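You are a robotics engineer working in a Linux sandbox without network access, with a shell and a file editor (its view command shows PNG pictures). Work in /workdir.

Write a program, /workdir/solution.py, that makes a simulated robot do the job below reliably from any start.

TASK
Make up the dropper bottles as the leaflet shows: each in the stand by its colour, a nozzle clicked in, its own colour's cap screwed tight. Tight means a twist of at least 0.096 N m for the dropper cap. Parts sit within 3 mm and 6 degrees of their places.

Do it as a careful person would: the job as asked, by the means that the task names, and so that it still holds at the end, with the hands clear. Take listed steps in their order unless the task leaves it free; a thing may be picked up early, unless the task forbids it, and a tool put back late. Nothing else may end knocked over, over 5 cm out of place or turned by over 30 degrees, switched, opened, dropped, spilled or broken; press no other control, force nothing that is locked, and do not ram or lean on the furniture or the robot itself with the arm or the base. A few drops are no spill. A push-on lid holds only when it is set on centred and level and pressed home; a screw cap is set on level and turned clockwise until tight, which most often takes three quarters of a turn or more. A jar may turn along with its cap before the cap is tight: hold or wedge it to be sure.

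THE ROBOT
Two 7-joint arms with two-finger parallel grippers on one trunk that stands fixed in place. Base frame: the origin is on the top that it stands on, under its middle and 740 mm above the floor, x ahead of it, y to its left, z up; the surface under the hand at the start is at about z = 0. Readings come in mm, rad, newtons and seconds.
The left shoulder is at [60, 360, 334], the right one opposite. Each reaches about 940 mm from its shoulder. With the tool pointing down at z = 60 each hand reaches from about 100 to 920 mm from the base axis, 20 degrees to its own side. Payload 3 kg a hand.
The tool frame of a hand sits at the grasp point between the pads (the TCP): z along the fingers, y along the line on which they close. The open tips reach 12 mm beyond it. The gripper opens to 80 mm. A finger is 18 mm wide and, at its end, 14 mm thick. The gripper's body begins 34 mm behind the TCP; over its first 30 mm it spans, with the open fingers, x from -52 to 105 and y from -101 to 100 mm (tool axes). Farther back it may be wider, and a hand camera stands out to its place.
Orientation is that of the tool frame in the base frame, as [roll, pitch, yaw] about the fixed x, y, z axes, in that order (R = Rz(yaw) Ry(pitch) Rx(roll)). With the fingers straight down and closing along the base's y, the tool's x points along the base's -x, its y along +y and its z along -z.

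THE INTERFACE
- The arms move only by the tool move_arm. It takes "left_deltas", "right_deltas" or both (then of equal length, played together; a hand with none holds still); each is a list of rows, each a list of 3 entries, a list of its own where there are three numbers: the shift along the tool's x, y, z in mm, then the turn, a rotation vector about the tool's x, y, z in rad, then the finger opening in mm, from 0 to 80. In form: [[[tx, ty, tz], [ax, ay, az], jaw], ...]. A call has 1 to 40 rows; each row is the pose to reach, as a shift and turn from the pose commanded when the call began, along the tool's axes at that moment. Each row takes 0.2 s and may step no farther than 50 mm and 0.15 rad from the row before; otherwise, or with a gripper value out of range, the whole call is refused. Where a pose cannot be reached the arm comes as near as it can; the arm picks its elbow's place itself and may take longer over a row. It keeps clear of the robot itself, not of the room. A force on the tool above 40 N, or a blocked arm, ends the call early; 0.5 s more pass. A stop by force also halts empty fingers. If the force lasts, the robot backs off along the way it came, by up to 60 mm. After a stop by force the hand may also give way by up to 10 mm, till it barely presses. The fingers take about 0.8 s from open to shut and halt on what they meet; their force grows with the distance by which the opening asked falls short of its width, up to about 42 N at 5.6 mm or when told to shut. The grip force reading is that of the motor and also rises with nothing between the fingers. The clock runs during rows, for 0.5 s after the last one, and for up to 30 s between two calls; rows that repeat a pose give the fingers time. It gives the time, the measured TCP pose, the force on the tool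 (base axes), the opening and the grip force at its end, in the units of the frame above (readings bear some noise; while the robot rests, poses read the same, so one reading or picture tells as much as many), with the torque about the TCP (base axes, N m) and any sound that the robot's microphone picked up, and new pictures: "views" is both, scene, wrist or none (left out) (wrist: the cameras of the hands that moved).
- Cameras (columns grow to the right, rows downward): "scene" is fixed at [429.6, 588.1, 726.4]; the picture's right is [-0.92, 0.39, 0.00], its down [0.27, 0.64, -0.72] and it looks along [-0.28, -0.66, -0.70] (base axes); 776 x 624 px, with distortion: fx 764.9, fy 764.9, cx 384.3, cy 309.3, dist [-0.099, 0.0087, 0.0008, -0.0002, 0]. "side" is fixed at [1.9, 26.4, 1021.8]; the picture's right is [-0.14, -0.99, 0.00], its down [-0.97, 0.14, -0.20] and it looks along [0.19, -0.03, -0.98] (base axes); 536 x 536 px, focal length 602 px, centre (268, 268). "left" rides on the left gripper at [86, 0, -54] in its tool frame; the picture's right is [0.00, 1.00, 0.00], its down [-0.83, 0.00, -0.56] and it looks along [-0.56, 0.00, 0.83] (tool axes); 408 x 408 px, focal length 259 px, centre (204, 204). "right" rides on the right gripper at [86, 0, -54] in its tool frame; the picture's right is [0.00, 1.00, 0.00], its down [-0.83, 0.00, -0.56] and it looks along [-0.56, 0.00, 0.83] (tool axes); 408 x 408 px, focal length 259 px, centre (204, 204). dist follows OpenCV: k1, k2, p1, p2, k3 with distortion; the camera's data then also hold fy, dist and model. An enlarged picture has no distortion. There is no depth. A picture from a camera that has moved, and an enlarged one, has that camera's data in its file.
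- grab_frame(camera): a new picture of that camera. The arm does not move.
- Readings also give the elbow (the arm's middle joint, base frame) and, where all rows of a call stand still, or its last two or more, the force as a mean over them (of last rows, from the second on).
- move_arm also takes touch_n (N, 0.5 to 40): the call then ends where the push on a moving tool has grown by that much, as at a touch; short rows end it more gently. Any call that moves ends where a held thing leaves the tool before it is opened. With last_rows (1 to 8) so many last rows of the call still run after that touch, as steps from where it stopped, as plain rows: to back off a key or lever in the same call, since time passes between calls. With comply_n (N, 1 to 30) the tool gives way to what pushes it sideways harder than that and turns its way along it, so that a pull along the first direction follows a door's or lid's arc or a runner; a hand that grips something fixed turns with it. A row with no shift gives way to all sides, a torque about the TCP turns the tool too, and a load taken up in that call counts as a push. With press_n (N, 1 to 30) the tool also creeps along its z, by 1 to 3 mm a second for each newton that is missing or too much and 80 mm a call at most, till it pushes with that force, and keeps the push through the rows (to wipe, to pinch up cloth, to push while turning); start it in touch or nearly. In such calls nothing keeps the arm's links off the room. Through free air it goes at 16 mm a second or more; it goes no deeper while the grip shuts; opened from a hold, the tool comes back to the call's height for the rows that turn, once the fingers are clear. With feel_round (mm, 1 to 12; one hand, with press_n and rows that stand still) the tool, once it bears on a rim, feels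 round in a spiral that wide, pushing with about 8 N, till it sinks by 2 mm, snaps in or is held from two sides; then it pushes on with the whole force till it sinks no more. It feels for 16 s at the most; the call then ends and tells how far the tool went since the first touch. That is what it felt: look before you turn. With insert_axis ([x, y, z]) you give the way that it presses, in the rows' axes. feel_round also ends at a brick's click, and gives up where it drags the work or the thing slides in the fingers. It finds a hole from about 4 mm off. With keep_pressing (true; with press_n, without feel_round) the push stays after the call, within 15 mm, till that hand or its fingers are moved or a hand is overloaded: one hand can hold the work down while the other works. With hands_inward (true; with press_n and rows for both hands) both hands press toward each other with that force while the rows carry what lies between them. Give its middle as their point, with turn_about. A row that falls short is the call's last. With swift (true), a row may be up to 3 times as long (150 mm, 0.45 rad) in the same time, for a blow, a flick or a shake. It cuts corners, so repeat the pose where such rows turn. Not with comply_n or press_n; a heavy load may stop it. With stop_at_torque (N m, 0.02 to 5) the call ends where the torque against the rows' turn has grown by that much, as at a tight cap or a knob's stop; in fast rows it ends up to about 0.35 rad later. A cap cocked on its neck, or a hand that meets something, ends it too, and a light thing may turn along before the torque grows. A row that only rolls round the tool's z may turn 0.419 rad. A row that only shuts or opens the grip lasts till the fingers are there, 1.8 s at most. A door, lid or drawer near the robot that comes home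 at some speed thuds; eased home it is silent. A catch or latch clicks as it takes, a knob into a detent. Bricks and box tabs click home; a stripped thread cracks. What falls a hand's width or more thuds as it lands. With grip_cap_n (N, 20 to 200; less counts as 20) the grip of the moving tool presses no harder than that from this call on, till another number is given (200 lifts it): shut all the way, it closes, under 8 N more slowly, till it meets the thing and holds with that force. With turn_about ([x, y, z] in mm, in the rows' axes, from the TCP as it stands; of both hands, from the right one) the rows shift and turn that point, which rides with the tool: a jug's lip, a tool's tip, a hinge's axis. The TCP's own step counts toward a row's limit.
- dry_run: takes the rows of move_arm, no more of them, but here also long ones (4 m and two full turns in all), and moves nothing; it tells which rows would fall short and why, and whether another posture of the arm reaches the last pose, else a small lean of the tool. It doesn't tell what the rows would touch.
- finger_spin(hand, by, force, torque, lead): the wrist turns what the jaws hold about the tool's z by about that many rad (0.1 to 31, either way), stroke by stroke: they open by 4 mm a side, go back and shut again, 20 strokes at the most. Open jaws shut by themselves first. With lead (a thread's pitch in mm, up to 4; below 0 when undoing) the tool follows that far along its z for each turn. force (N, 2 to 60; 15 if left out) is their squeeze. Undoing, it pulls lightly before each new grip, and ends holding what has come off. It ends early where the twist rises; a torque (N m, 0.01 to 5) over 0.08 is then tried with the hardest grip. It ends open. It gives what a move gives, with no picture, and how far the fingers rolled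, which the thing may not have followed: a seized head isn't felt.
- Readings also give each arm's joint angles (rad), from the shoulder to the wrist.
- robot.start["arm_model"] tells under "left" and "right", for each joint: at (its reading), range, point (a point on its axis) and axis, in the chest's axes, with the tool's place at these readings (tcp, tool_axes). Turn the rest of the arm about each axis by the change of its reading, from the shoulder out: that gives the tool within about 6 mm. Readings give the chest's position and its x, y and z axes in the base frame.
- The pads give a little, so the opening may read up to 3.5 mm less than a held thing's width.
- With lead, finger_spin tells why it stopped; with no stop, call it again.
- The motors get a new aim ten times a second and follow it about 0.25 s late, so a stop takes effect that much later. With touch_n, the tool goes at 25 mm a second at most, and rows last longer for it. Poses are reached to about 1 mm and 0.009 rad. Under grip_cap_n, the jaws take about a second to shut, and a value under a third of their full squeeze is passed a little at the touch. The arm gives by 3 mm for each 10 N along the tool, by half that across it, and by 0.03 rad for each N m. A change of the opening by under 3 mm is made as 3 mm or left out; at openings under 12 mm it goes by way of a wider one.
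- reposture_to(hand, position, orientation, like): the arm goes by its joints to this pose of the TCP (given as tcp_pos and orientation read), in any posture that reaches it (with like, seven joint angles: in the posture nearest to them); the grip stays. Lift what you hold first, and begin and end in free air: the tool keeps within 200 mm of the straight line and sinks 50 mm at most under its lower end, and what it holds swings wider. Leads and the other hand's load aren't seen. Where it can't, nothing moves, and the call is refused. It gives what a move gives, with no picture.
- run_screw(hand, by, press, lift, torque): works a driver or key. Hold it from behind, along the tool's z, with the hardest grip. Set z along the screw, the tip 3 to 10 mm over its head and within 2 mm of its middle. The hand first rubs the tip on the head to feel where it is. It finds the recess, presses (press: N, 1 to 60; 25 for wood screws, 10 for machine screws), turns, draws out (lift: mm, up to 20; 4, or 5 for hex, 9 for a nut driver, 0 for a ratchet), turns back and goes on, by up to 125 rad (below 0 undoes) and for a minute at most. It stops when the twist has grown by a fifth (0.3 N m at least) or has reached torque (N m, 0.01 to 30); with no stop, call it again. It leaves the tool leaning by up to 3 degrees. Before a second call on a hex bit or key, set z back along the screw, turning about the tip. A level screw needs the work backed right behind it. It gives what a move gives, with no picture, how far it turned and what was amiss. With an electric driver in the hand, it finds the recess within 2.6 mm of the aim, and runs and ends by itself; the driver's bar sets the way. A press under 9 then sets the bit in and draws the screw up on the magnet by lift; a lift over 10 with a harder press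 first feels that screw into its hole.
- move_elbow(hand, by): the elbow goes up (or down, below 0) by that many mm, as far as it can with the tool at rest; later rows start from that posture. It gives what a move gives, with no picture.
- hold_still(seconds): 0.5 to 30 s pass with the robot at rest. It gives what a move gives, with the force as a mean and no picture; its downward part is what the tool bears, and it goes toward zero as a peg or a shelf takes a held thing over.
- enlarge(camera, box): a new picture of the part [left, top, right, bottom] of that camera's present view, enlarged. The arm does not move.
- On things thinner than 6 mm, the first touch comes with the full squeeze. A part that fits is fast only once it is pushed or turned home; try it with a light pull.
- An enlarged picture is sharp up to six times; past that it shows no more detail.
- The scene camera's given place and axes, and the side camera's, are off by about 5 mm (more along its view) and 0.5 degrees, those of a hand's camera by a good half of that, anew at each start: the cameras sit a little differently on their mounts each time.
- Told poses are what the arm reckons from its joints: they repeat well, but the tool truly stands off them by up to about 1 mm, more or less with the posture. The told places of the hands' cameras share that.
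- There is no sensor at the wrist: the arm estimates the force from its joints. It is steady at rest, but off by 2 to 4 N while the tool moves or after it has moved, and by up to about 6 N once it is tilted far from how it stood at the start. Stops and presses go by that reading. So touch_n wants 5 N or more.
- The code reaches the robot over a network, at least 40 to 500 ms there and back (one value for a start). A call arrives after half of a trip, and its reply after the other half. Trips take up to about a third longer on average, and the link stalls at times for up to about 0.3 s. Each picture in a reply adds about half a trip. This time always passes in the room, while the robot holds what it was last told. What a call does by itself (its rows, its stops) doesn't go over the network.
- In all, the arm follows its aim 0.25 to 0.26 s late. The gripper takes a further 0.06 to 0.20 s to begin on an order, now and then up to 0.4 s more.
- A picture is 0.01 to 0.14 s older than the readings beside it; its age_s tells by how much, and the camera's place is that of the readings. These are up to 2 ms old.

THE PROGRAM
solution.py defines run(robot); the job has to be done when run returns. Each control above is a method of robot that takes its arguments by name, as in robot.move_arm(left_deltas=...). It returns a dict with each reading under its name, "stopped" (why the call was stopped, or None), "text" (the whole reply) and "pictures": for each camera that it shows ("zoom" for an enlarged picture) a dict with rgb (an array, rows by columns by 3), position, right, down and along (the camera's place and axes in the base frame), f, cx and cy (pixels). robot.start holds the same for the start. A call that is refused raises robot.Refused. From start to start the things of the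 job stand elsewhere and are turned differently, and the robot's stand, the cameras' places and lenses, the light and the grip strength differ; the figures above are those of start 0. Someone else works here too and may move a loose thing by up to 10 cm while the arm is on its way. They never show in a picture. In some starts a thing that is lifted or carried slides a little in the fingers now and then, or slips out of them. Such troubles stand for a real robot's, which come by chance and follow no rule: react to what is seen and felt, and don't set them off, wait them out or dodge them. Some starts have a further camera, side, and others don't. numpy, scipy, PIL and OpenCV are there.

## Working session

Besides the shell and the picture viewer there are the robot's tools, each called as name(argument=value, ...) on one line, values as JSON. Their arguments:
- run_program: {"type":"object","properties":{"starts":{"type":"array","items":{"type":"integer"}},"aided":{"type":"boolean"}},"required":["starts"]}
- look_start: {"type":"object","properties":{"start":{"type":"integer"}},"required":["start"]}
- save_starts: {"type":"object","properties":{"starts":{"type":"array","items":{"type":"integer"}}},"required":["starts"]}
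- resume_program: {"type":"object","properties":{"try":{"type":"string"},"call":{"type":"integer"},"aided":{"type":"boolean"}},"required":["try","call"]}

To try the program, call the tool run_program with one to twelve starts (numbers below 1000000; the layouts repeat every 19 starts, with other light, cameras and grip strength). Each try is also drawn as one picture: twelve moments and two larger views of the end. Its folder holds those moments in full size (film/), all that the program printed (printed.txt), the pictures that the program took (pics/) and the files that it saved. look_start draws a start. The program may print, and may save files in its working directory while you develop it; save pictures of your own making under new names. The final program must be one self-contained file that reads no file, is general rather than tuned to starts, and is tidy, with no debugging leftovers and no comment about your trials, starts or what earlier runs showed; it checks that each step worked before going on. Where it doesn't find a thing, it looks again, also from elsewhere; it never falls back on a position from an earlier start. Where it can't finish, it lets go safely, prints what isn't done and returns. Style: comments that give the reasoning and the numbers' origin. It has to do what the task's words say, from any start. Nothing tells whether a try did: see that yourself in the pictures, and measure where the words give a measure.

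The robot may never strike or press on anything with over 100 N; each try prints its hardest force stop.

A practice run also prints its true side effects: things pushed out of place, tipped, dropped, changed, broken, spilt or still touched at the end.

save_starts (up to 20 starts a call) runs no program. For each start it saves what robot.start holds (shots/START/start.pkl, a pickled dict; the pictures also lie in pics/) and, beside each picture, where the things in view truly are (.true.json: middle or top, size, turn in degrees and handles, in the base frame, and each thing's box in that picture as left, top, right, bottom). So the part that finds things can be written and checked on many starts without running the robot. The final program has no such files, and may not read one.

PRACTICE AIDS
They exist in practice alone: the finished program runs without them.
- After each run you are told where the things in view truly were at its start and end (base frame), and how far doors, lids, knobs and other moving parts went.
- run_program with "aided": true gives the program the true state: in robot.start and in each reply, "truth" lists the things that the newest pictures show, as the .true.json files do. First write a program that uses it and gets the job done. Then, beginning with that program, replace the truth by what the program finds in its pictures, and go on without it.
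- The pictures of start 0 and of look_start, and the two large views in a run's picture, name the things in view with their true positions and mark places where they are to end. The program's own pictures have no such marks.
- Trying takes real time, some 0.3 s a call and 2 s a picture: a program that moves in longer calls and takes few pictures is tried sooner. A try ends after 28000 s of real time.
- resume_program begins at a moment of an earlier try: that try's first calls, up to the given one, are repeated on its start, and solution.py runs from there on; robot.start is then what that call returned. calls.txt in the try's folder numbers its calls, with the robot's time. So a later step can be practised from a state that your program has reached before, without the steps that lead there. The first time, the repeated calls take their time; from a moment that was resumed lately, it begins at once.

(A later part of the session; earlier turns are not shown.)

```bash
cd /workdir && cat src/p6_plan.py
```

```text
# ---------------------------------------------------------------- planning

STANDOFF = 90.      # a straight approach along the fingers begins this far back
SKIM = 1.           # the fingertips stay this far over what a part lies on
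LIFT = 40.          # enough to clear the stand, the holder and whatever lies beside the part
# A part is put in by a grasp from the top along its axis: the TCP's height in the part's frame, and the width there.
# The fingertips end 0.8 mm over the nozzle's flange, and 16 mm over the stand for a bottle. A cap's top edge is kept
# well within the pads, 1.5 mm behind the TCP: near their upper end, 8 mm behind it, the edge can catch on a pad.
TOP_GRASP = {'nozzle': (FLANGE_HEIGHT + TIP + 0.8, 2 * NOZZLE_RADIUS), 'cap': (CAP_HALF - 1.5, 2 * CAP_RADIUS),
             'bottle': (50., 2 * BOTTLE_HALF)}
# A lying part is taken by its lower end, to leave the top to the other hand: the height that the fingers stay under
# in the part's frame, how deep they reach beside the axis, the width there, and the slants that keep the hands apart.
END_GRASP = {'nozzle': (-1, 6, 2 * PLUG_RADIUS, (0, -0.27)), 'cap': (-1, 12, 2 * CAP_RADIUS, (0, -0.25, -0.45)),
             'bottle': (28, 12, 2 * BOTTLE_HALF, (0, -0.3))}
# How far over its seat a part hovers, so that it does not hide the seat, and where it is about to go in.
HOVER = {'bottle': 70., 'nozzle': 35., 'cap': 60.}
ENTRY = {'bottle': 27., 'nozzle': 13., 'cap': 17.}

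# use: 'fit' if the part can be put in with this grasp, 'give' if it can be handed over, 'move' if only set down again.
# hold: the tool's pose in the part's frame. Costs have no unit; at 5 or so a thing is only just possible.
Grasp = namedtuple('Grasp', 'use hold width opening cost')
Way = namedtuple('Way', 'cost arm grasp joints')
DIRECT, ANY = ('fit', 'give'), ('fit', 'give', 'move')


def top_hold(kind, roll=0., pitch=0.):
    return shift(z=TOP_GRASP[kind][0]) @ turn(Z * roll) @ turn(Y * (np.pi + pitch))


def rolls(kind):
    return np.linspace(0, 2 * np.pi, 4 if kind == 'bottle' else 24, endpoint=False)


def pinch(part, height, skew, lean):
    """A hold over that point of a part's axis, with the fingers across the axis but for the skew, and leaning.

    The TCP stays 4 mm short of the axis, and farther if the fingertips would come too near what the part lies on.
    """
    tool = shift(*carry(part.place, (0, 0, height))) @ turn(Z * (part.azimuth + skew)) @ turn(Y * (np.pi + lean))
    tips = tool[2, 3] + TIP * tool[2, 2] - FINGER_HALF * abs(tool[2, 0])
    return inverse(part.place) @ tool @ shift(z=min((tips - max(part.lowest, 0) - SKIM) / abs(tool[2, 2]), -4))


def direct_grasps(part):
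    """The grasps of a resting part that lead on to its seat: use, hold, width and cost."""
    kind, rise = part.kind, np.arcsin(np.clip(part.axis[2], -1, 1))
    if rise > 1.4:
        for roll, pitch in itertools.product(rolls(kind), np.arange(-5, 6) * 0.25 if kind == 'bottle' else [0]):
            yield 'fit', top_hold(kind, roll, pitch), TOP_GRASP[kind][1], 4 * abs(pitch)
        for roll in np.arange(12) * np.pi / 6 if kind == 'bottle' else ():      # by the neck, from any side
            yield 'fit', shift(z=26) @ top_hold(kind, roll), 2 * NECK_RADIUS, 4
    elif rise < -1.4 and kind == 'cap':
        for roll in rolls(kind):
            yield 'give', turn(Y * np.pi) @ top_hold(kind, roll), 2 * CAP_RADIUS, 0
    elif not part.leans:
        limit, depth, width, slants = END_GRASP[kind]
        for slant in slants:
            height = limit - FINGER_HALF / np.cos(slant) - depth * abs(np.tan(slant))
            yield 'give', pinch(part, height, 0, slant - rise), width, 6 * abs(slant)


def moving_grasps(part):
    """To get a part out of a tight spot, it may be pinched across, lengthwise or, if it is a nozzle, in between."""
    if part.kind == 'bottle' and part.axis[2] > 0.5:
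        return
    points = np.vstack([np.linspace(piece[:-48], piece[48:], 12).reshape(-1, 3)[::2] for piece in part.shape.pieces])
    count = 12 if part.kind == 'nozzle' or abs(part.axis[2]) > 0.9 else 4
    for skew, lean, aside in itertools.product(np.arange(count) * 2 * np.pi / count, np.arange(-2, 3) * 0.2, (-4, 0, 4)):
        hold = pinch(part, FLANGE_HEIGHT if part.kind == 'nozzle' else part.shape.middle[2], skew, lean) @ shift(aside)
        x, y, _ = carry(inverse(hold), points).T
        y = y[np.abs(x) < FINGER_HALF + 1.5]
        if len(y) and np.ptp(y) < 60:
            yield 'move', hold @ shift(y=y.min() + np.ptp(y) / 2), np.ptp(y), 3 * abs(np.sin(skew)) + 2 * abs(lean) + abs(aside) / 8


def grasps(part, uses):
    """All grasps for these uses, whether or not there is room: with 6 mm of play a side, or with 3 if need be."""
    found = itertools.chain(direct_grasps(part), moving_grasps(part) if 'move' in uses else ())
    return [Grasp(use, hold, width, width + play, cost + extra)
            for use, hold, width, cost in found if use in uses for play, extra in ((12, 0), (6, 1.5))]


def hand_room(tools, openings, blocks):
    """Room round the fingers, which may skim the table, and round the rest of the hand.

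    The robot's own guard halts a hand 6 to 30 mm from an arm's base, so the room there counts half.
    """
    fingers, hand = placed(tools, finger_points(openings)), placed(tools, HAND_POINTS)
    return (np.where(fingers[..., 2].min(1) > SKIM / 2, clearance(fingers, blocks + BASES), -1),
            np.min([clearance(hand, blocks), clearance(hand, BASES) / 2, hand[..., 2].min(1)], 0))


def arm_room(arm, joints, blocks):
    balls, radii = arm.chain.balls(joints)
    return np.minimum(clearance(balls, blocks, radii), (balls[..., 2] - radii).min(1))


def postures(arm, paths, openings, blocks):
    """For short paths of tool poses (path, pose): the joints at the last pose and a cost, infinite if it can't be done.

    The fingers need 1.5 mm, since they go where things were measured closely; hand and arm need 4 mm.
    """
    paths = np.asarray(paths)
    openings = np.broadcast_to(openings, len(paths))
    joints, costs, strain = np.zeros((len(paths), 7)), np.zeros(len(paths)), np.zeros(len(paths))
    for tools in paths.swapaxes(0, 1):
        alive = np.isfinite(costs)
        if alive.any():
            fingers, hand = hand_room(tools[alive], openings[alive], blocks)
            tight = 6 * (1 - np.minimum(fingers, 6) / 6) + 4 * (1 - np.minimum(hand, 16) / 16)
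            costs[alive] = np.where((fingers > 1.5) & (hand > 4), np.maximum(costs[alive], tight), np.inf)
    for step, tools in enumerate(paths.swapaxes(0, 1)):
        alive = np.isfinite(costs)
        if alive.any():
            joints[alive], reached = arm.chain.solve(tools[alive], joints[alive] if step else None)
            spare = np.minimum(joints - arm.chain.low, arm.chain.high - joints).min(1)[alive]
            strain[alive] = np.maximum(strain[alive], 5 * (1 - spare / 0.35))
            costs[alive] += np.where(reached & (spare > 0.08) & (arm_room(arm, joints[alive], blocks) > 4), 0, np.inf)
    return joints, costs + strain


def approach_path(tool):
    return [tool, shift(z=LIFT) @ tool, tool @ shift(z=-20), tool @ shift(z=-50), tool @ shift(z=-STANDOFF)]


def ways_to_take(arm, part, options, blocks):
    """Those of the grasps that the arm has room for, each with its posture at the standoff."""
    if not options:
        return []
    joints, costs = postures(arm, [approach_path(part.place @ grasp.hold) for grasp in options],
                             [grasp.opening for grasp in options], blocks)
    return [Way(cost + grasp.cost + 0.2 * np.abs(posture - arm.home).max(), arm, grasp, posture)
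            for grasp, posture, cost in zip(options, joints, costs) if np.isfinite(cost)]


def way_to_seat(arm, kind, hold, seat, blocks):
    """The best turn of a part about its seat's axis: the cost, the turn and the posture in which it hovers."""
    turns = np.array([turn(Z * roll) for roll in rolls(kind)])
    paths = [[tool, tool @ shift(z=-60), shift(z=ENTRY[kind]) @ tool, shift(z=HOVER[kind]) @ tool]
             for tool in seat @ turns @ hold]
    joints, costs = postures(arm, paths, TOP_GRASP[kind][1] + 14, blocks)
    # A cap is to be turned a long way clockwise. Otherwise the less the last joint moves the better.
    costs += 0.1 * (arm.chain.roll_left(joints)[0] if kind == 'cap' else np.abs(joints[:, 6] - arm.joints[6]))
    return min(zip(costs, turns, joints), key=first)


def free_roll(arm, blocks):
    """How far the open hand can roll back and forth about its z, within the last joint's range and clear of things."""
    spans = []
    for sign, spare in zip((-1, 1), arm.chain.roll_left(arm.joints)):
        angles = np.arange(0, max(spare - 0.3, 0.01), 0.1)
        fingers, hand = hand_room([arm.tool @ turn(Z * sign * angle) for angle in angles], [44] * len(angles), blocks)
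        spans.append(angles[max(np.cumprod((fingers > 1.5) & (hand > 6)).sum() - 1, 0)])
    return spans


def meeting(giver, taker, near, blocks):
    """Where to hand the giver's load over: both postures and the taker's hold.

    The hands lean toward each other by the same angle. Low is best, since a part that slips then does not roll far.
    """
    part, hold = giver.load
    behind = -hold[:3, 2]
    rise = np.pi / 2 - angle_between(behind, Z) / 2
    end_on = behind[2] < -0.9
    side = np.arctan2(*hold[1::-1, 0] if end_on else behind[1::-1])     # this side of the part is turned up
    # Crossed fingers straighten a nozzle both ways; thicker parts leave room only for parallel ones.
    crossings = (np.pi / 2, -np.pi / 2) if part.kind == 'nozzle' or end_on else (0,)
    places = np.array([aimed(spot, heading(taker.side * np.pi / 2 + skew, rise), Z) @ turn(-Z * side)
                       for spot in corners((270, 330, 390), np.arange(-280, 281, 70), (110, 160, 230, 320))
                       for skew in (-0.5, 0, 0.5)])
    tools = places @ hold
    giving, costs = postures(giver, np.stack([tools @ shift(z=-60), tools], 1), giver.opening + 10, blocks + [taker.base])
    costs += places[:, 2, 3] / 25 + sum(np.linalg.norm(places[:, :2, 3] - spot[:2], axis=1) for spot in near) / 150
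    best = np.argsort(costs)[:80]
    options = []
    for grasp in (top_hold(part.kind, side + crossing) for crossing in crossings):
        tools = places[best] @ grasp
        taking, more = postures(taker, np.stack([tools, tools @ shift(z=-STANDOFF)], 1), TOP_GRASP[part.kind][1] + 12,
                                blocks + [giver.base])
        more += tools[:, 0, 0] < -0.5       # a camera that faces the robot has no pale leaflet behind the part
        options += zip(costs[best] + more, giving[best], taking, itertools.repeat(grasp))
    cost, *found = min(options, key=first)
    if not np.isfinite(cost):
        raise Trouble(f'there is no room to hand the {part} over')
    return found


def ways_to_put(arm, part, hold, opening, blocks):
    """Free places for a part as it now rests, roomy and near ones first: its pose there, and the posture over it."""
    spots = corners(np.arange(220, 461, 40), np.arange(-360, 361, 40), [10])
    low, high = (clearance(spots[:, None] + (0, 0, z), blocks, enough=150.) for z in (0, 60))
    costs = np.maximum(70 - low, 0) / 8 + (150 - high) / 20 + np.linalg.norm(spots - part.middle, axis=1) / 150
    level = shift(-part.middle[0], -part.middle[1], -part.lowest) @ part.place
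    for spot in spots[low > 45][np.argsort(costs[low > 45])][:20]:
        places = [shift(*spot[:2]) @ turn(Z * angle) @ level for angle in np.arange(8) * np.pi / 4]
        paths = [np.roll(approach_path(place @ hold), -2, 0) for place in places]      # ends over the place
        joints, strain = postures(arm, paths, opening, blocks)
        yield from ((places[k], joints[k]) for k in np.argsort(strain) if strain[k] < 4)


def leg(arm, start, end, upright):
    """Postures and tool poses on the way by the joints, in steps that fit a row. upright: an axis to keep vertical."""
    count = int((np.abs(end - start) / ([0.055] * 4 + [0.13] * 3)).sum()) + 2
    joints = np.linspace(start, end, count)
    tools = arm.chain.forward(joints)[0]
    if upright is not None:
        for tool in tools:
            tool[:3, :3] = turn(np.cross(tool[:3, :3] @ upright, Z))[:3, :3] @ tool[:3, :3]
    return joints, tools


def route(arm, goal, blocks):
    """The lowest way to a posture that keeps 25 mm of room, or near its ends as much as those have.

    Gives its legs, and whether the load is to be kept upright on them.
    """
    ends = np.array([arm.joints, goal])
    tools = arm.chain.forward(ends)[0]
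    load, upright = np.zeros((1, 3)), None
    if arm.load:
        part, hold = arm.load
        load = carry(inverse(hold), np.vstack(part.shape.pieces)[::5])
        if part.kind == 'bottle' and min((tool @ inverse(hold))[2, 2] for tool in tools) > 0.95:
            upright = inverse(hold)[:3, 2]      # an open bottle is carried level
    options = []
    for arch, height in itertools.product((0, 0.25, 0.5, None), (0, 130, 180, 250, 340)):
        raised, reached = arm.chain.solve([shift(z=max(height - tool[2, 3], 0)) @ tool for tool in tools], ends)
        used = reached & (height > tools[:, 2, 3] + 10)
        if height and not used.any():
            continue
        # Between the raised ends the way may arch, with the shoulder leaning back, or lead by the home posture.
        middle = np.where(used[:, None], raised, ends).mean(0)
        vias = [arm.home] if arch is None else [middle - arch * np.eye(7)[1]] if arch else []
        stops = [ends[0], *raised[:1][used[:1]], *vias, *raised[1:][used[1:]], goal]
        legs = [leg(arm, start, end, upright) for start, end in zip(stops, stops[1:])]
        joints, poses = (np.concatenate(column) for column in zip(*legs))
        points = placed(poses, np.vstack([finger_points(arm.opening)[0], HAND_POINTS, load]))
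        room = np.min([clearance(points, blocks + BASES), points[..., 2].min(1), arm_room(arm, joints, blocks)], 0)
        gone = np.r_[0, np.cumsum(np.linalg.norm(np.diff(points, axis=0), axis=2).max(1))]
        slack = (room - np.minimum(25, np.minimum(room[0] + gone / 8, room[-1] + (gone[-1] - gone) / 8) - 3)).min()
        if slack >= 0:
            return legs, upright is not None
        if room.min() > min(room[0], room[-1], 8) - 1:
            options.append((slack, legs))
    if not options:
        raise Trouble(f'there is no free way for the {arm.name} arm')
    return max(options, key=first)[1], upright is not None
```

```bash
cd /workdir && cat src/p3_vision.py
```

```text
# ---------------------------------------------------------------- pictures and outline fitting

class View:
    """A picture with the pose of its camera (x right, y down, z along the view)."""

    def __init__(self, picture, camera, covers=(), table=(0, 0)):
        """covers: convex pieces in front of all else. table: the table's green and warm in this camera."""
        self.rgb, self.focal, self.camera, self.table = picture['rgb'], picture['f'], camera, table
        self.centre = np.array([picture['cx'], picture['cy']]) - 0.5    # pixel k spans k to k + 1
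        self.size = np.array(self.rgb.shape[1::-1])
        self.eye = camera[:3, 3]
        # Differences of logarithms keep a surface's colour the same in light and shade.
        red, green, blue = cv2.split(np.log(cv2.GaussianBlur(self.rgb.astype(np.float32), (0, 0), 0.8) + 8))
        self.light, self.green, self.warm = (red + green + blue) / 3, green - (red + blue) / 2, red - blue
        # White differs from the table by only 0.1 in green, so that channel is raised above shadow edges.
        self.channels = cv2.merge([self.light, 5 * self.green, self.warm])
        self.covers = [self.hull(cover)[1] for cover in covers]
        self.maps = {}

    def depth(self, points):
        return (points - self.eye) @ self.camera[:3, 2]

    def project(self, points):
        local = (points - self.eye) @ self.camera[:3, :3]
        return self.centre + self.focal * local[..., :2] / np.maximum(local[..., 2:], 1)

    def scale(self, point):
        """Pixels a mm at that point."""
        return self.focal / max(self.depth(point), 1)

    def ray(self, pixels):
        flat = (np.asarray(pixels, float) - self.centre) / self.focal
        return np.concatenate([flat, np.ones_like(flat[..., :1])], -1) @ self.camera[:3, :3].T

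    def on_level(self, pixels, height):
        ray = self.ray(pixels)
        return self.eye + ray * (height - self.eye[2]) / np.minimum(ray[..., 2:], -1e-3)

    def hull(self, points):
        pixels = self.project(points)
        order = cv2.convexHull(pixels.astype(np.float32), returnPoints=False).ravel()
        return order, pixels[order]

    def shows(self, pixels, margin=2):
        """Which pixels lie in the picture and are not behind a finger."""
        seen = ((pixels > margin) & (pixels < self.size - 1 - margin)).all(-1)
        for cover in self.covers:
            seen &= outside(cover, pixels) > margin
        return seen

    def hidden(self, points, blocks):
        """Which points have a block between them and the camera."""
        steps = np.geomspace(1.5, 150, 30)
        toward = self.eye - points
        rays = points[:, None] + steps[:, None] * (toward / np.linalg.norm(toward, axis=1)[:, None])[:, None]
        middle = rays.mean(0)
        width = np.linalg.norm(rays[:, 0] - middle[0], axis=1).max()
        hidden = np.zeros(len(points), bool)
        for block in blocks:
            near = block.distance(middle) < width
            if near.any():
                hidden |= (block.distance(rays[:, near]) < -0.3).any(1)
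        return hidden

    def likeness(self, colour):
        """From 0 to 1, how much each pixel looks like that colour; 'any' is all but the table's."""
        if colour not in self.maps:
            green, warm = self.green - self.table[0], self.warm - self.table[1]
            # Sun and shade change the table's green by 0.02 and its warm by 0.2; each ramp begins there or beyond.
            if colour == 'red':
                found = ramp(-green, 0.2, 0.4) * ramp(warm, 0.5, 0.9)
            elif colour == 'yellow':
                found = ramp(green, 0.05, 0.2) * ramp(warm, 0.7, 1.2)
            elif colour == 'blue':
                found = ramp(-warm, 0.5, 0.9)
            elif colour == 'wood':
                found = ramp(warm, 0.35, 0.6) * ramp(-np.abs(green + 0.05), -0.25, -0.15)
            elif colour == 'white':
                found = (ramp(-green, 0.015, 0.07) * ramp(-np.abs(warm), -0.65, -0.45) * ramp(green, -0.35, -0.25)
                         * ramp(self.light - np.median(self.light), -1.2, -0.8))
            else:
                found = np.maximum(ramp(-green, 0.015, 0.07), ramp(np.abs(warm), 0.35, 0.6))
            self.maps[colour] = found
        return self.maps[colour]


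def ramp(values, low, high):
    return np.clip((values - low) / (high - low), 0, 1).astype(np.float32)


def sample(image, pixels):
    pixels = np.asarray(pixels, np.float32)
    if pixels.ndim == 2:
        return sample(image, pixels[None])[0]
    return cv2.remap(image, pixels[..., 0], pixels[..., 1], cv2.INTER_LINEAR, borderMode=cv2.BORDER_REPLICATE)


def sides(hull):
    edges = np.roll(hull, -1, 0) - hull
    lengths = np.linalg.norm(edges, axis=1) + 1e-9
    return edges, lengths, np.c_[edges[:, 1], -edges[:, 0]] / lengths[:, None]


def outside(hull, pixels):
    """How far pixels lie outside a convex polygon (below 0: inside)."""
    _, lengths, normals = sides(hull)
    real = lengths > 1e-3
    return (pixels @ normals[real].T - (hull * normals).sum(1)[real]).max(-1)


def outline(view, shape, place, blocks=()):
    """Points of the shape's visible outline: in its own frame, as pixels, and the outward normals."""
    spacing = max(1.5, shape.radius * view.scale(carry(place, shape.middle)) / 25)
    pieces = shape.pieces + shape.marks
    hulls = [view.hull(carry(place, piece)) for piece in pieces]
    found = []
    for k, (order, hull) in enumerate(hulls):
        edges, lengths, normals = sides(hull)
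        ends = np.cumsum(lengths)
        along = np.arange(spacing / 2, ends[-1], spacing)
        side = np.searchsorted(ends, along)
        share = (1 - (ends[side] - along) / lengths[side])[:, None]
        points = pieces[k][order[side]] * (1 - share) + pieces[k][np.roll(order, -1)[side]] * share
        pixels = hull[side] + edges[side] * share
        seen = view.shows(pixels)
        for m, (_, other) in enumerate(hulls):
            if m != k and k < len(shape.pieces):
                seen &= outside(other, pixels) > 0.5
        found.append(np.c_[points, pixels, normals[side]][seen])
    found = np.vstack(found)
    if len(found):
        found = found[~view.hidden(carry(place, found[:, :3]), blocks)]
    return found[:, :3], found[:, 3:5], found[:, 5:]


def find_edges(image, pixels, normals, reach):
    """Offset along each normal to the strongest edge within reach, and that edge's slope.

    In a picture of one channel only edges from dark to bright count.
    """
    steps = np.arange(-reach - 1, reach + 1.01, 0.5)
    profile = sample(image, pixels[:, None] + normals[:, None] * steps[:, None])
    slope = profile[:, 2:] - profile[:, :-2]
    if slope.ndim == 3:
        slope = np.linalg.norm(slope, axis=2)
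    steps = steps[1:-1]
    best = np.argmax((slope * (1 - 0.4 * (steps / reach) ** 2))[:, 1:-1], 1) + 1
    before, peak, after = (slope[np.arange(len(best)), best + k] for k in (-1, 0, 1))
    vertex = np.clip(0.5 * (before - after) / np.minimum(before - 2 * peak + after, -1e-9), -1, 1)
    return steps[best] + 0.5 * vertex, peak


FLAT = (30, 30, 0, 0, 0, 1)     # spreads for a thing that rests on a level: x, y and its turn about z
FREE = (30, 30, 30, 1, 1, 1)
EDGE = 0.05                     # the least slope a pixel of a true edge; grain stays below it


def fit(views, shape, place, spread=FLAT, reach=3., blocks=(), axes=np.eye(3)):
    """Move a shape until its outline lies on the edges in all views.

    spread tells how far it may be off in shift and turn along axes; reach is the first search range in mm.
    What the blocks hide is left out. Gives the pose and the share of the outline that has an edge under it.
    """
    basis = np.kron(np.eye(2), axes) * np.array(spread, float)
    moved = np.zeros(6)
    for share in (1, 0.6, 0.35, 0.2, 0.12):
        matches = []
        for view in views:
            points, pixels, normals = outline(view, shape, place, blocks)
            if len(points):
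                scale = view.scale(carry(place, shape.middle))
                span = max(reach * share * scale, 2)
                offsets, slopes = find_edges(view.channels, pixels, normals, span)
                matches.append((view, points, pixels + offsets[:, None] * normals, normals,
                                np.minimum(slopes / (2 * EDGE), 1), scale, span))
        for _ in range(3):
            pivot = carry(place, shape.middle)
            normal, pull = np.eye(6), -moved
            for view, points, edges, normals, trust, scale, span in matches:
                points = carry(place, points)
                pixels = view.project(points)
                misses = ((edges - pixels) * normals).sum(1)
                slant = ((pixels - view.centre) * normals).sum(1) / view.focal
                pushes = np.c_[normals, -slant] @ view.camera[:3, :3].T * (view.focal / view.depth(points))[:, None]
                rows = np.c_[pushes, np.cross(points - pivot, pushes)] @ basis
                # Cauchy weights drop stray edges. Neighbours err alike, so a point counts as good to 0.4 mm only.
                weights = trust / (1 + (misses / (0.3 * span)) ** 2) / (1 + (0.4 * scale) ** 2)
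                normal = normal + rows.T @ (rows * weights[:, None])
                pull = pull + rows.T @ (weights * misses)
            step = np.linalg.solve(normal, pull)
            moved = moved + step
            step = basis @ step
            place = shift(*pivot + step[:3]) @ turn(step[3:]) @ shift(*-pivot) @ place
    return place, support(views, shape, place, blocks)


def support(views, shape, place, blocks=()):
    """The share of the outline that has an edge within a third of a mm (a pixel at least)."""
    hits = [np.zeros(0)]
    for view in views:
        _, pixels, normals = outline(view, shape, place, blocks)
        if len(pixels):
            near = max(view.scale(carry(place, shape.middle)) / 3, 1)
            offsets, slopes = find_edges(view.channels, pixels, normals, 2.5 * near)
            hits.append((np.abs(offsets) < near) & (slopes > EDGE))
    hits = np.concatenate(hits)
    return hits.sum() / max(len(hits), 30)


def sweep(view, likeness, shape, places, radius):
    """Slide each pose's silhouette over a likeness map, up to radius mm; the best matches come first.

    The score is the correlation of the map with the silhouette against a band round it.
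    """
    middle = carry(places[0], shape.middle)
    grain = shape.radius / 22                     # mm a cell: fine enough to show a flange or a corner
    zoom = 1 / (grain * view.scale(middle))
    half, span = 36, int(radius / grain) + 1
    spot = view.project(middle)
    if zoom < 0.7:
        likeness = cv2.GaussianBlur(likeness, (0, 0), 0.4 / zoom)
    grid = np.stack(np.meshgrid(*[np.arange(-half - span, half + span + 1)] * 2), -1)
    patch = sample(likeness, spot + grid / zoom) * view.shows(spot + grid / zoom, 0).astype(np.float32)
    matches = []
    for place in places:
        centre = carry(place, shape.middle)
        inner = np.zeros((2 * half + 1,) * 2, np.uint8)
        for piece in shape.pieces + shape.marks:
            cells = (view.hull(carry(place, piece))[1] - view.project(centre)) * zoom + half
            cv2.fillConvexPoly(inner, np.round(cells * 16).astype(np.int32), 1, shift=4)
        both = cv2.dilate(inner, cv2.getStructuringElement(cv2.MORPH_ELLIPSE, (9, 9))).astype(np.float32)
        share, window = inner.sum() / both.sum(), both / both.sum()
        mean, square, cross = (cv2.matchTemplate(image, kernel.astype(np.float32), cv2.TM_CCORR) for image, kernel in
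                               ((patch, window), (patch ** 2, window), (patch, (inner - share) * window)))
        scores = cross / np.sqrt(share * (1 - share) * (np.maximum(square - mean ** 2, 0) + 0.01))
        _, best, _, cell = cv2.minMaxLoc(scores)
        there = view.on_level(spot + (np.array(cell) - span) / zoom, centre[2])
        matches.append((best, shift(*there - centre) @ place))
    return sorted(matches, key=first, reverse=True)


# ---------------------------------------------------------------- the hand's camera

# Where the camera is meant to sit in the tool frame; its true seat is up to 6 mm off.
MOUNT = aimed((86.3, 0, -54.1), (-0.5622, 0, 0.8270), Y)


def finger_lines(opening):
    """Edges of both fingers as points in the tool frame, each with the direction from dark to bright."""
    lines = []
    for side in (-1, 1):
        for start, end, toward in (((8.87, 9.36, -4.5), (8.87, 9.36, 7.5), Y),    # black pad to white finger
                                   ((7.5, 7.96, -5.79), (-3, 7.96, -5.79), Y),    # the same behind the pad
                                   ((7.4, 3, 10.87), (7.4, 7, 10.97), Z),         # the pad's tip
                                   ((8.52, 2, -5.11), (8.52, 7.5, -5.11), Z)):    # the pad's heel
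            mirror = np.array([1, side, 1])
            lines.append(((np.linspace(start, end, 12) + (0, opening / 2, 0)) * mirror, toward * mirror))
    return lines


def calibrate(shots):
    """The camera's true seat, from enlarged pictures of the fingers: (picture, opening) pairs."""
    greys = [cv2.GaussianBlur(np.sqrt(picture['rgb'].astype(np.float32).mean(2)), (0, 0), 0.8) for picture, _ in shots]
    views = [View(picture, MOUNT) for picture, _ in shots]

    def lines_in(view, opening, margin):
        for k, (points, toward) in enumerate(finger_lines(opening)):
            pixels = view.project(points)
            if view.shows(pixels, margin).all():
                normal = unit((pixels[-1] - pixels[0])[::-1] * (1, -1))
                yield k, points, pixels, normal * np.sign(normal @ (view.project(points[0] + toward) - pixels[0]))

    # Coarse: of all seats on a grid of 0.8 mm, the one that has most contrast across the lines.
    seats = corners(*[np.arange(-8, 8.1, 0.8)] * 3)
    contrast = np.zeros(len(seats))
    for view, grey, (_, opening) in zip(views, greys, shots):
        soft = cv2.GaussianBlur(grey, (0, 0), 4)
        for _, points, _, normal in lines_in(view, opening, -20):
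            pixels = view.project(points[::3] - seats[:, None])
            contrast += np.minimum(sample(soft, pixels + 5 * normal) - sample(soft, pixels - 5 * normal), 4).sum(1)

    def seat(errors):
        return shift(*MOUNT[:3, 3] + errors[:3]) @ turn(errors[3:6]) @ shift(*-MOUNT[:3, 3]) @ MOUNT

    def openings(errors):
        for view, (_, opening) in zip(views, shots):
            view.camera = seat(errors)
            view.eye = view.camera[:3, 3]
        return [opening + errors[6 + (opening > 40)] for _, opening in shots]

    # Fine: shift, turn and the error of the two openings, each held by how far it is likely to be off.
    errors = np.r_[seats[contrast.argmax()], np.zeros(5)]
    likely = np.array([3, 3, 3, 0.004, 0.004, 0.004, 0.15, 0.15])
    for reach in (14, 7, 4):
        edges = []
        for n, (view, grey, opening) in enumerate(zip(views, greys, openings(errors))):
            for k, _, pixels, normal in lines_in(view, opening, 4):
                offsets, _ = find_edges(grey, pixels, np.tile(normal, (len(pixels), 1)), reach)
                edges.append((n, k, pixels @ normal + offsets, normal))

        def misses(errors):
            lines = [finger_lines(opening) for opening in openings(errors)]
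            return np.concatenate([(views[n].project(lines[n][k][0]) @ normal - found) * 1000 / views[n].focal
                                   for n, k, found, normal in edges] + [errors / likely])    # in tenths of a mm

        result = least_squares(misses, errors, loss='soft_l1', x_scale=likely, max_nfev=20)
        errors = result.x
    if np.median(np.abs(result.fun)) > 1:
        raise Trouble('the fingers do not show clearly enough to calibrate the camera')
    return seat(errors)
```

```bash
cd /workdir && cat dev/log.py && cat brief.py | head -60 && cat t_mock.py
```

```text
import pickle, re, time as _time, sys as _sys, traceback
np.set_printoptions(precision=2, suppress=True, linewidth=170)
LOGF = open('log.txt', 'w'); _T0 = _time.time(); _print = print
def log(*a): _print(*a, file=LOGF, flush=True)
def print(*a): log('!!!', *a); _print(*a)
def extra(reply):
    return [l for l in reply['text'].split('\n') if l and not l.startswith(('t:', 'left_', 'right_', 'chest', 'left joints', 'right joints', 'head pan'))]
_call = Arm.call
def call(self, control, **a):
    try: r = _call(self, control, **a)
    except Trouble as e: log('   X', self.name, control, e); raise
    h = self.name
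    if control != 'hold_still' or extra(r):
        opt = {k: v for k, v in a.items() if not k.endswith('deltas') and k not in ('hand', 'position', 'orientation', 'like')}
        n = len(a.get(h + '_deltas', []))
        dq = np.abs(self.joints - a['like']).max() if 'like' in a else 0
        log(f"      {r['t']:.1f} {h[0]} {control} {n or ''} {opt or ''} p={r[h+'_tcp_pos']} F={r[h+'_contact_force']} Mz={r[h+'_moment'][2]} w={r[h+'_grip_width']}", f'DQ={dq:.2f}' if dq > .05 else '', extra(r) or "")
    return r
Arm.call = call
NDRAW = [0]; FITS = []; INSIDE = [0]
def draw(tag, views, shape=None, place=None, blocks=()):
    ims = []
    for v in views:
        im = v.rgb[..., ::-1].copy()
        if shape is not None:
            for p in outline(v, shape, place, blocks)[1]: cv2.circle(im, (int(round(p[0])), int(round(p[1]))), 1, (0, 255, 0), -1)
        ims.append(im)
    NDRAW[0] += 1; cv2.imwrite(f'fit{NDRAW[0]:03d}_{tag}.jpg', np.hstack(ims)); return NDRAW[0]
_fit = fit
def fit(views, shape, place, spread=FLAT, reach=3., blocks=(), axes=np.eye(3)):
    r = _fit(views, shape, place, spread, reach, blocks, axes)
    if INSIDE[0] == 1: FITS.append((views, shape, place, spread, reach, blocks, axes, r))
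    return r
def quiet(f):
    def g(*a, **k):
        old, INSIDE[0] = INSIDE[0], 2
        try: return f(*a, **k)
        finally: INSIDE[0] = old
    return g
identify = quiet(identify)
def slim(v): return (cv2.imencode('.png', v.rgb)[1], v.focal, v.centre, v.camera, v.covers, v.table)
def watch(name):
    f = getattr(Job, name)
    def g(self, *a, **k):
        old, INSIDE[0] = INSIDE[0], 1; FITS.clear()
        try: return f(self, *a, **k)
        finally:
            INSIDE[0] = old
            if FITS:
                views, shape, start, spread, reach, blocks, axes, (place, match) = max(FITS, key=lambda x: x[-1][1])
                kind = {id(s): n for n, s in [*SHAPES.items(), ('neck', NECK)]}[id(shape)]
                n = draw(f'{name[8:12]}_{kind}', views[-1:], shape, place, blocks); start = FITS[0][2]
                d = (carry(place, shape.middle) - carry(start, shape.middle)) @ axes; w = rotation_of(place @ inverse(start)) @ axes
                log(f'   {name} {kind} #{n} match={match:.2f} fits={len(FITS)} d={d} w={w} at={place[:3, 3]}')
                pickle.dump((name, kind, [slim(v) for v in views], start, spread, reach, [(b.place, b.half, b.rounding) for b in blocks if isinstance(b, Block)], axes, place, match), open(f'fit{n:03d}.pkl', 'wb'))
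                FITS.clear()
    setattr(Job, name, g)
for _n in ('measure_fixtures', 'measure_resting', 'measure_held', 'measure_seat', 'look_at_seat', 'look_at_cap'): watch(_n)
def trace(name, show):
    f = getattr(Job, name)
    def g(self, *a, **k):
        log(f"{name.upper()} t={self.arms[0].readings['t']:.0f} real={_time.time() - _T0:.0f}", show(self, *a)); r = f(self, *a, **k)
        if name in ('press', 'lower'): log('   ->', r)
        return r
    setattr(Job, name, g)
trace('take', lambda s, p, w: f'{p} at {p.middle} axis {p.axis} leans={p.leans} {w.arm.name} {w.grasp.use} open={w.grasp.opening:.0f} cost={w.cost:.1f}')
for _n in ('hand_over', 'put_in', 'screw'): trace(_n, lambda s, a, c, *r: f'{a.name} {c}')
for _n in ('put_down', 'press', 'lower', 'peel'): trace(_n, lambda s, a, *r: a.name)
for _n in ('survey', 'clear', 'resume'): trace(_n, lambda s, *r: r)
_close = Job.close
def close(self, arm, part, width):
    try: _close(self, arm, part, width)
    finally:
        ph = ''
        if str(part) == 'cap' and 'truth' in arm.readings:
            T = arm.robot.grab_frame(camera=arm.name)['truth']; c = [t for t in T if 'cap' in t['name'] and np.linalg.norm(t['centre'] - arm.tool[:3, 3]) < 25]
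            if c: ph = f"phase={(np.degrees(np.arctan2(arm.tool[1, 0], arm.tool[0, 0])) - c[0]['yaw'] + 15) % 30 - 15:.1f} off={carry(inverse(arm.tool), c[0]['centre']).round(1)}"
        log(f'   close {arm.name} {part} w={arm.opening}', ph)
Job.close = close
_twist = Job.twist
def twist(self, arm, span, free):
    q = arm.joints[6]; r = _twist(self, arm, span, free); log(f'   twist span={span:.1f} free={free:.1f} turned={abs(arm.joints[6] - q):.2f} w={arm.opening} -> {r}'); return r
Job.twist = twist
_read = Table.read; NREAD = [0]
def read(self, views):
    NREAD[0] += 1; pickle.dump(([slim(v) for v in views], self.stage, self.dots), open(f'survey{NREAD[0]}.pkl', 'wb'))
    quiet(_read)(self, views)
    log('   table', self.dots, self.stand.place[:2, 3], [f'{p} {p.middle.round()} {"L" * p.leans}' for p in self.parts], 'missing', self.missing())
Table.read = read
_run = run
def run(robot):
    pickle.dump(dict(robot.start, pictures=None), open('readings.pkl', 'wb'))
    try: _run(robot)
    except Exception: log(traceback.format_exc()); raise
    log('END', _time.time() - _T0)
import sys,re,glob
for d in sorted(sum((glob.glob(f'/workdir/runs/{a}*') for a in sys.argv[2:]),[])):
    try: L=open(d+'/log.txt').read().split('\n')
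    except OSError: continue
    mode=sys.argv[1]; print('==',d.split('/')[-1]); out=''
    for l in L:
        if l.startswith('      '):
            if 'thud' in l or 'leant' in l or 'crack' in l: out+=' {'+' '.join(re.findall(r'thud|crack|leant[^\']*',l))+'}'
            continue
        if l.startswith('TAKE'): m=re.search(r't=(\d+) real=\d+ (.*?) at.*leans=(\w+) (\w+) (\w+) open=(\d+) cost=(\S+)',l); out+=f"\n{m[1]} {m[2]} {m[4][0]} {m[5]}{' L' if m[3]=='True' else ''} c{m[7]}"
        elif l.startswith('!!!'): out+='\n  '+l[:130]
        elif l.startswith('SURVEY'): out+='\n  SURVEY'
        elif l.startswith('   table'): out+=' missing'+l.split('missing')[1]
        elif l.startswith('   close') and ('cap' in l or mode=='v'): out+=' w'+l.split('w=')[1].strip().replace('phase=','p').split(' off')[0]
        elif l.startswith('   twist'): m=re.search(r'turned=(\S+) w=(\S+) -> (\w+)',l); out+=f" T{m[1]}{'!' if m[3]=='True' else ''}"
        elif l.startswith('   look_at_cap'): out+=' z'+re.search(r'at=\[.*?([-\d.]+)\s*\]',l).group(1)[:4]+'m'+re.search(r'match=0?([\d.]+)',l).group(1)
        elif l.startswith(('PEEL','PUT_DOWN','RESUME')): out+=' '+l.split()[0]
        elif l.startswith(('END','Traceback')) or 'Error' in l: out+='\n'+l[:150]
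        elif 'match=' in l and float(re.search(r'match=([\d.]+)',l).group(1))<.55: out+=' ('+' '.join(l.split()[:4]).replace('measure_','').replace('match=','')+')'
    prev=None; n=0
    for l in out.strip('\n').split('\n'):
        key=l.split(' ',1)[-1][:24]
        n=n+1 if key==prev else 0; prev=key
        if n<2: print(l)
        elif n==2: print('...')
from sv import *
import sys,core,traceback
class Fake:
    class Refused(Exception): pass
    def __init__(s,n):
        R=pickle.load(open(sorted(glob.glob(f'/workdir/runs/*_start{n}/readings.pkl'))[-1],'rb')); s.start=dict(R,pictures=None)
def setq(a,q):
    T=a.chain.forward(q[None])[0][0]; R=a.readings; n=a.name
    R[n+'_joint angles']=q.tolist(); R[n+'_tcp_pos']=T[:3,3].tolist(); R[n+'_orientation']=Rotation.from_matrix(T[:3,:3]).as_euler('xyz').tolist()
LOG=[]
def follow(a,poses,**k):
    for p in poses[::3]+[poses[-1]] if isinstance(poses,list) else list(poses[::3])+[poses[-1]]:
        q,ok=a.chain.solve([p],a.joints)
        if not ok[0]: LOG.append('SHORT')
        setq(a,q[0])
Arm.follow=follow; Arm.repose=lambda a,q:(LOG.append(">"),setq(a,q[-1])); Arm.rest=lambda a:None; Arm.settle=lambda a,g,**k:a.move(g)
def grip(a,o,f=200): a.jaw=o; a.readings[a.name+'_grip_width']=o
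Arm.grip=grip; Arm.look=lambda *a:None
Job.close=lambda s,a,p,w:a.grip(w or 15); Job.measure_fixtures=lambda *a:None
def mr(s,p,v,r=8):
    if r>8 and abs(p.axis[2])<.9: p.place=p.laid_flat().place
Job.measure_resting=mr
Job.measure_held=lambda s,h,v:h.held.place; Job.measure_seat=lambda s,a,k,c:s.table.seat(k,c); Job.look_at_seat=lambda s,a,k,c,seat,*r:seat
Job.lower=lambda s,a,g:(a.move(g),0)[1]; Job.press=lambda s,a:True
def screw(s,a,c,seat): LOG.append(f'roll{sum(free_roll(a,s.table.blocks(c)+s.idle(a))):.1f}'); return seat
Job.screw=screw
_take=Job.take
def take(s,p,w): LOG.append(f'\n   {p}{p.middle[:2].round()} {w.arm.name[0]}:{w.grasp.use}/{w.grasp.width:.0f}/{w.cost:.1f}'); _take(s,p,w)
Job.take=take
_pd=Job.put_down
def pd(s,a): _pd(s,a); LOG.append(f'PUT{s.table.parts[-1].middle[:2].round()}')
Job.put_down=pd
_m=core.meeting
def m(g,t,n,b):
    r=_m(g,t,n,b); LOG.append(f'meet{g.chain.forward(r[0][None])[0][0][:3,3].round()}'); return r
core.meeting=m
def sim(n,T):
    J=Job(Fake(n)); J.table=T; LOG.clear(); t0=time.time()
    for a in J.arms: setq(a,a.home)
    J.survey=lambda:None
    try: J.work(); J.clear(); res='ok'
    except Trouble as e: res=f'TROUBLE {e}'
    return res,time.time()-t0
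if __name__=='__main__':
    for n in map(int,sys.argv[2:]):
        res,t=sim(n,pickle.load(open(f'v/world{n}.pkl','rb')))
        text=' '.join(LOG).replace('> ','>')
        print('==',n,res,round(t),text if sys.argv[1]=='v' else ''.join('\n'+l for l in text.split('\n') if 'PUT' in l or 'SHORT' in l or (res!='ok' and text.endswith(l))))
```

```bash
cd /workdir && grep -n -i -E "left the tool|slipped" runs/037_start1[456]/log.txt | cut -c1-260 | head -20; ls runs | tail -8; ls runs/037_start16 | head -20
```

```text
runs/037_start15/log.txt:40:      88.8 r reposture_to   p=[458.9, -18.1, 132.3] F=[0.1, 1.7, 2.4] Mz=0.08 w=21.1 DQ=3.79 ['heard: thud', 'stopped (right hand): the held thing left the tool; the commanded pose is now the measured one']
runs/037_start15/log.txt:41:!!! the right arm was stopped: stopped (right hand): the held thing left the tool; the commanded pose is now the measured one; looking again
runs/037_start15/log.txt:44:   X right reposture_to the nozzle slipped out of the right hand
runs/037_start15/log.txt:45:!!! the nozzle slipped out of the right hand; looking again
runs/037_start15/log.txt:191:      381.5 r move_arm 3  p=[385.9, 336.4, 88.9] F=[-0.5, 1.4, -1.0] Mz=-0.14 w=25.4  ['stopped in row 3 (right hand): the held thing left the tool; the commanded pose is now the measured one']
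runs/037_start15/log.txt:192:!!! the right arm was stopped: stopped in row 3 (right hand): the held thing left the tool; the commanded pose is now the measured one; looking again
runs/037_start16/log.txt:97:      222.1 r move_arm 10  p=[233.5, 331.9, 135.0] F=[0.2, -0.4, -1.8] Mz=-0.19 w=25.6  ['stopped in row 6 (right hand): the held thing left the tool; the commanded pose is now the measured one']
runs/037_start16/log.txt:98:!!! the right arm was stopped: stopped in row 6 (right hand): the held thing left the tool; the commanded pose is now the measured one; looking again
runs/037_start16/log.txt:101:   X right move_arm the blue bottle slipped out of the right hand
runs/037_start16/log.txt:102:!!! the blue bottle slipped out of the right hand; looking again
runs/037_start16/log.txt:153:      339.7 r reposture_to   p=[311.2, 238.8, 140.6] F=[0.7, -0.7, -0.4] Mz=-0.32 w=22.0 DQ=0.11 ['heard: thud', 'stopped (right hand): the held thing left the tool; the commanded pose is now the measured one']
runs/037_start16/log.txt:154:!!! the right arm was stopped: stopped (right hand): the held thing left the tool; the commanded pose is now the measured one; looking again
runs/037_start16/log.txt:157:   X right reposture_to the blue bottle slipped out of the right hand
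runs/037_start16/log.txt:158:!!! the blue bottle slipped out of the right hand; looking again
035_start1
036_start1
037_start12
037_start13
037_start14
037_start15
037_start16
037_start17
calls.txt
film
film.png
fit001.pkl
fit001_fixt_holder.jpg
fit002.pkl
fit002_rest_nozzle.jpg
fit003.pkl
fit003_rest_nozzle.jpg
fit004.pkl
fit004_rest_nozzle.jpg
fit005.pkl
fit005_rest_nozzle.jpg
fit006.pkl
fit006_rest_bottle.jpg
fit007.pkl
fit007_rest_bottle.jpg
fit008.pkl
fit008_rest_bottle.jpg
fit009.pkl
```

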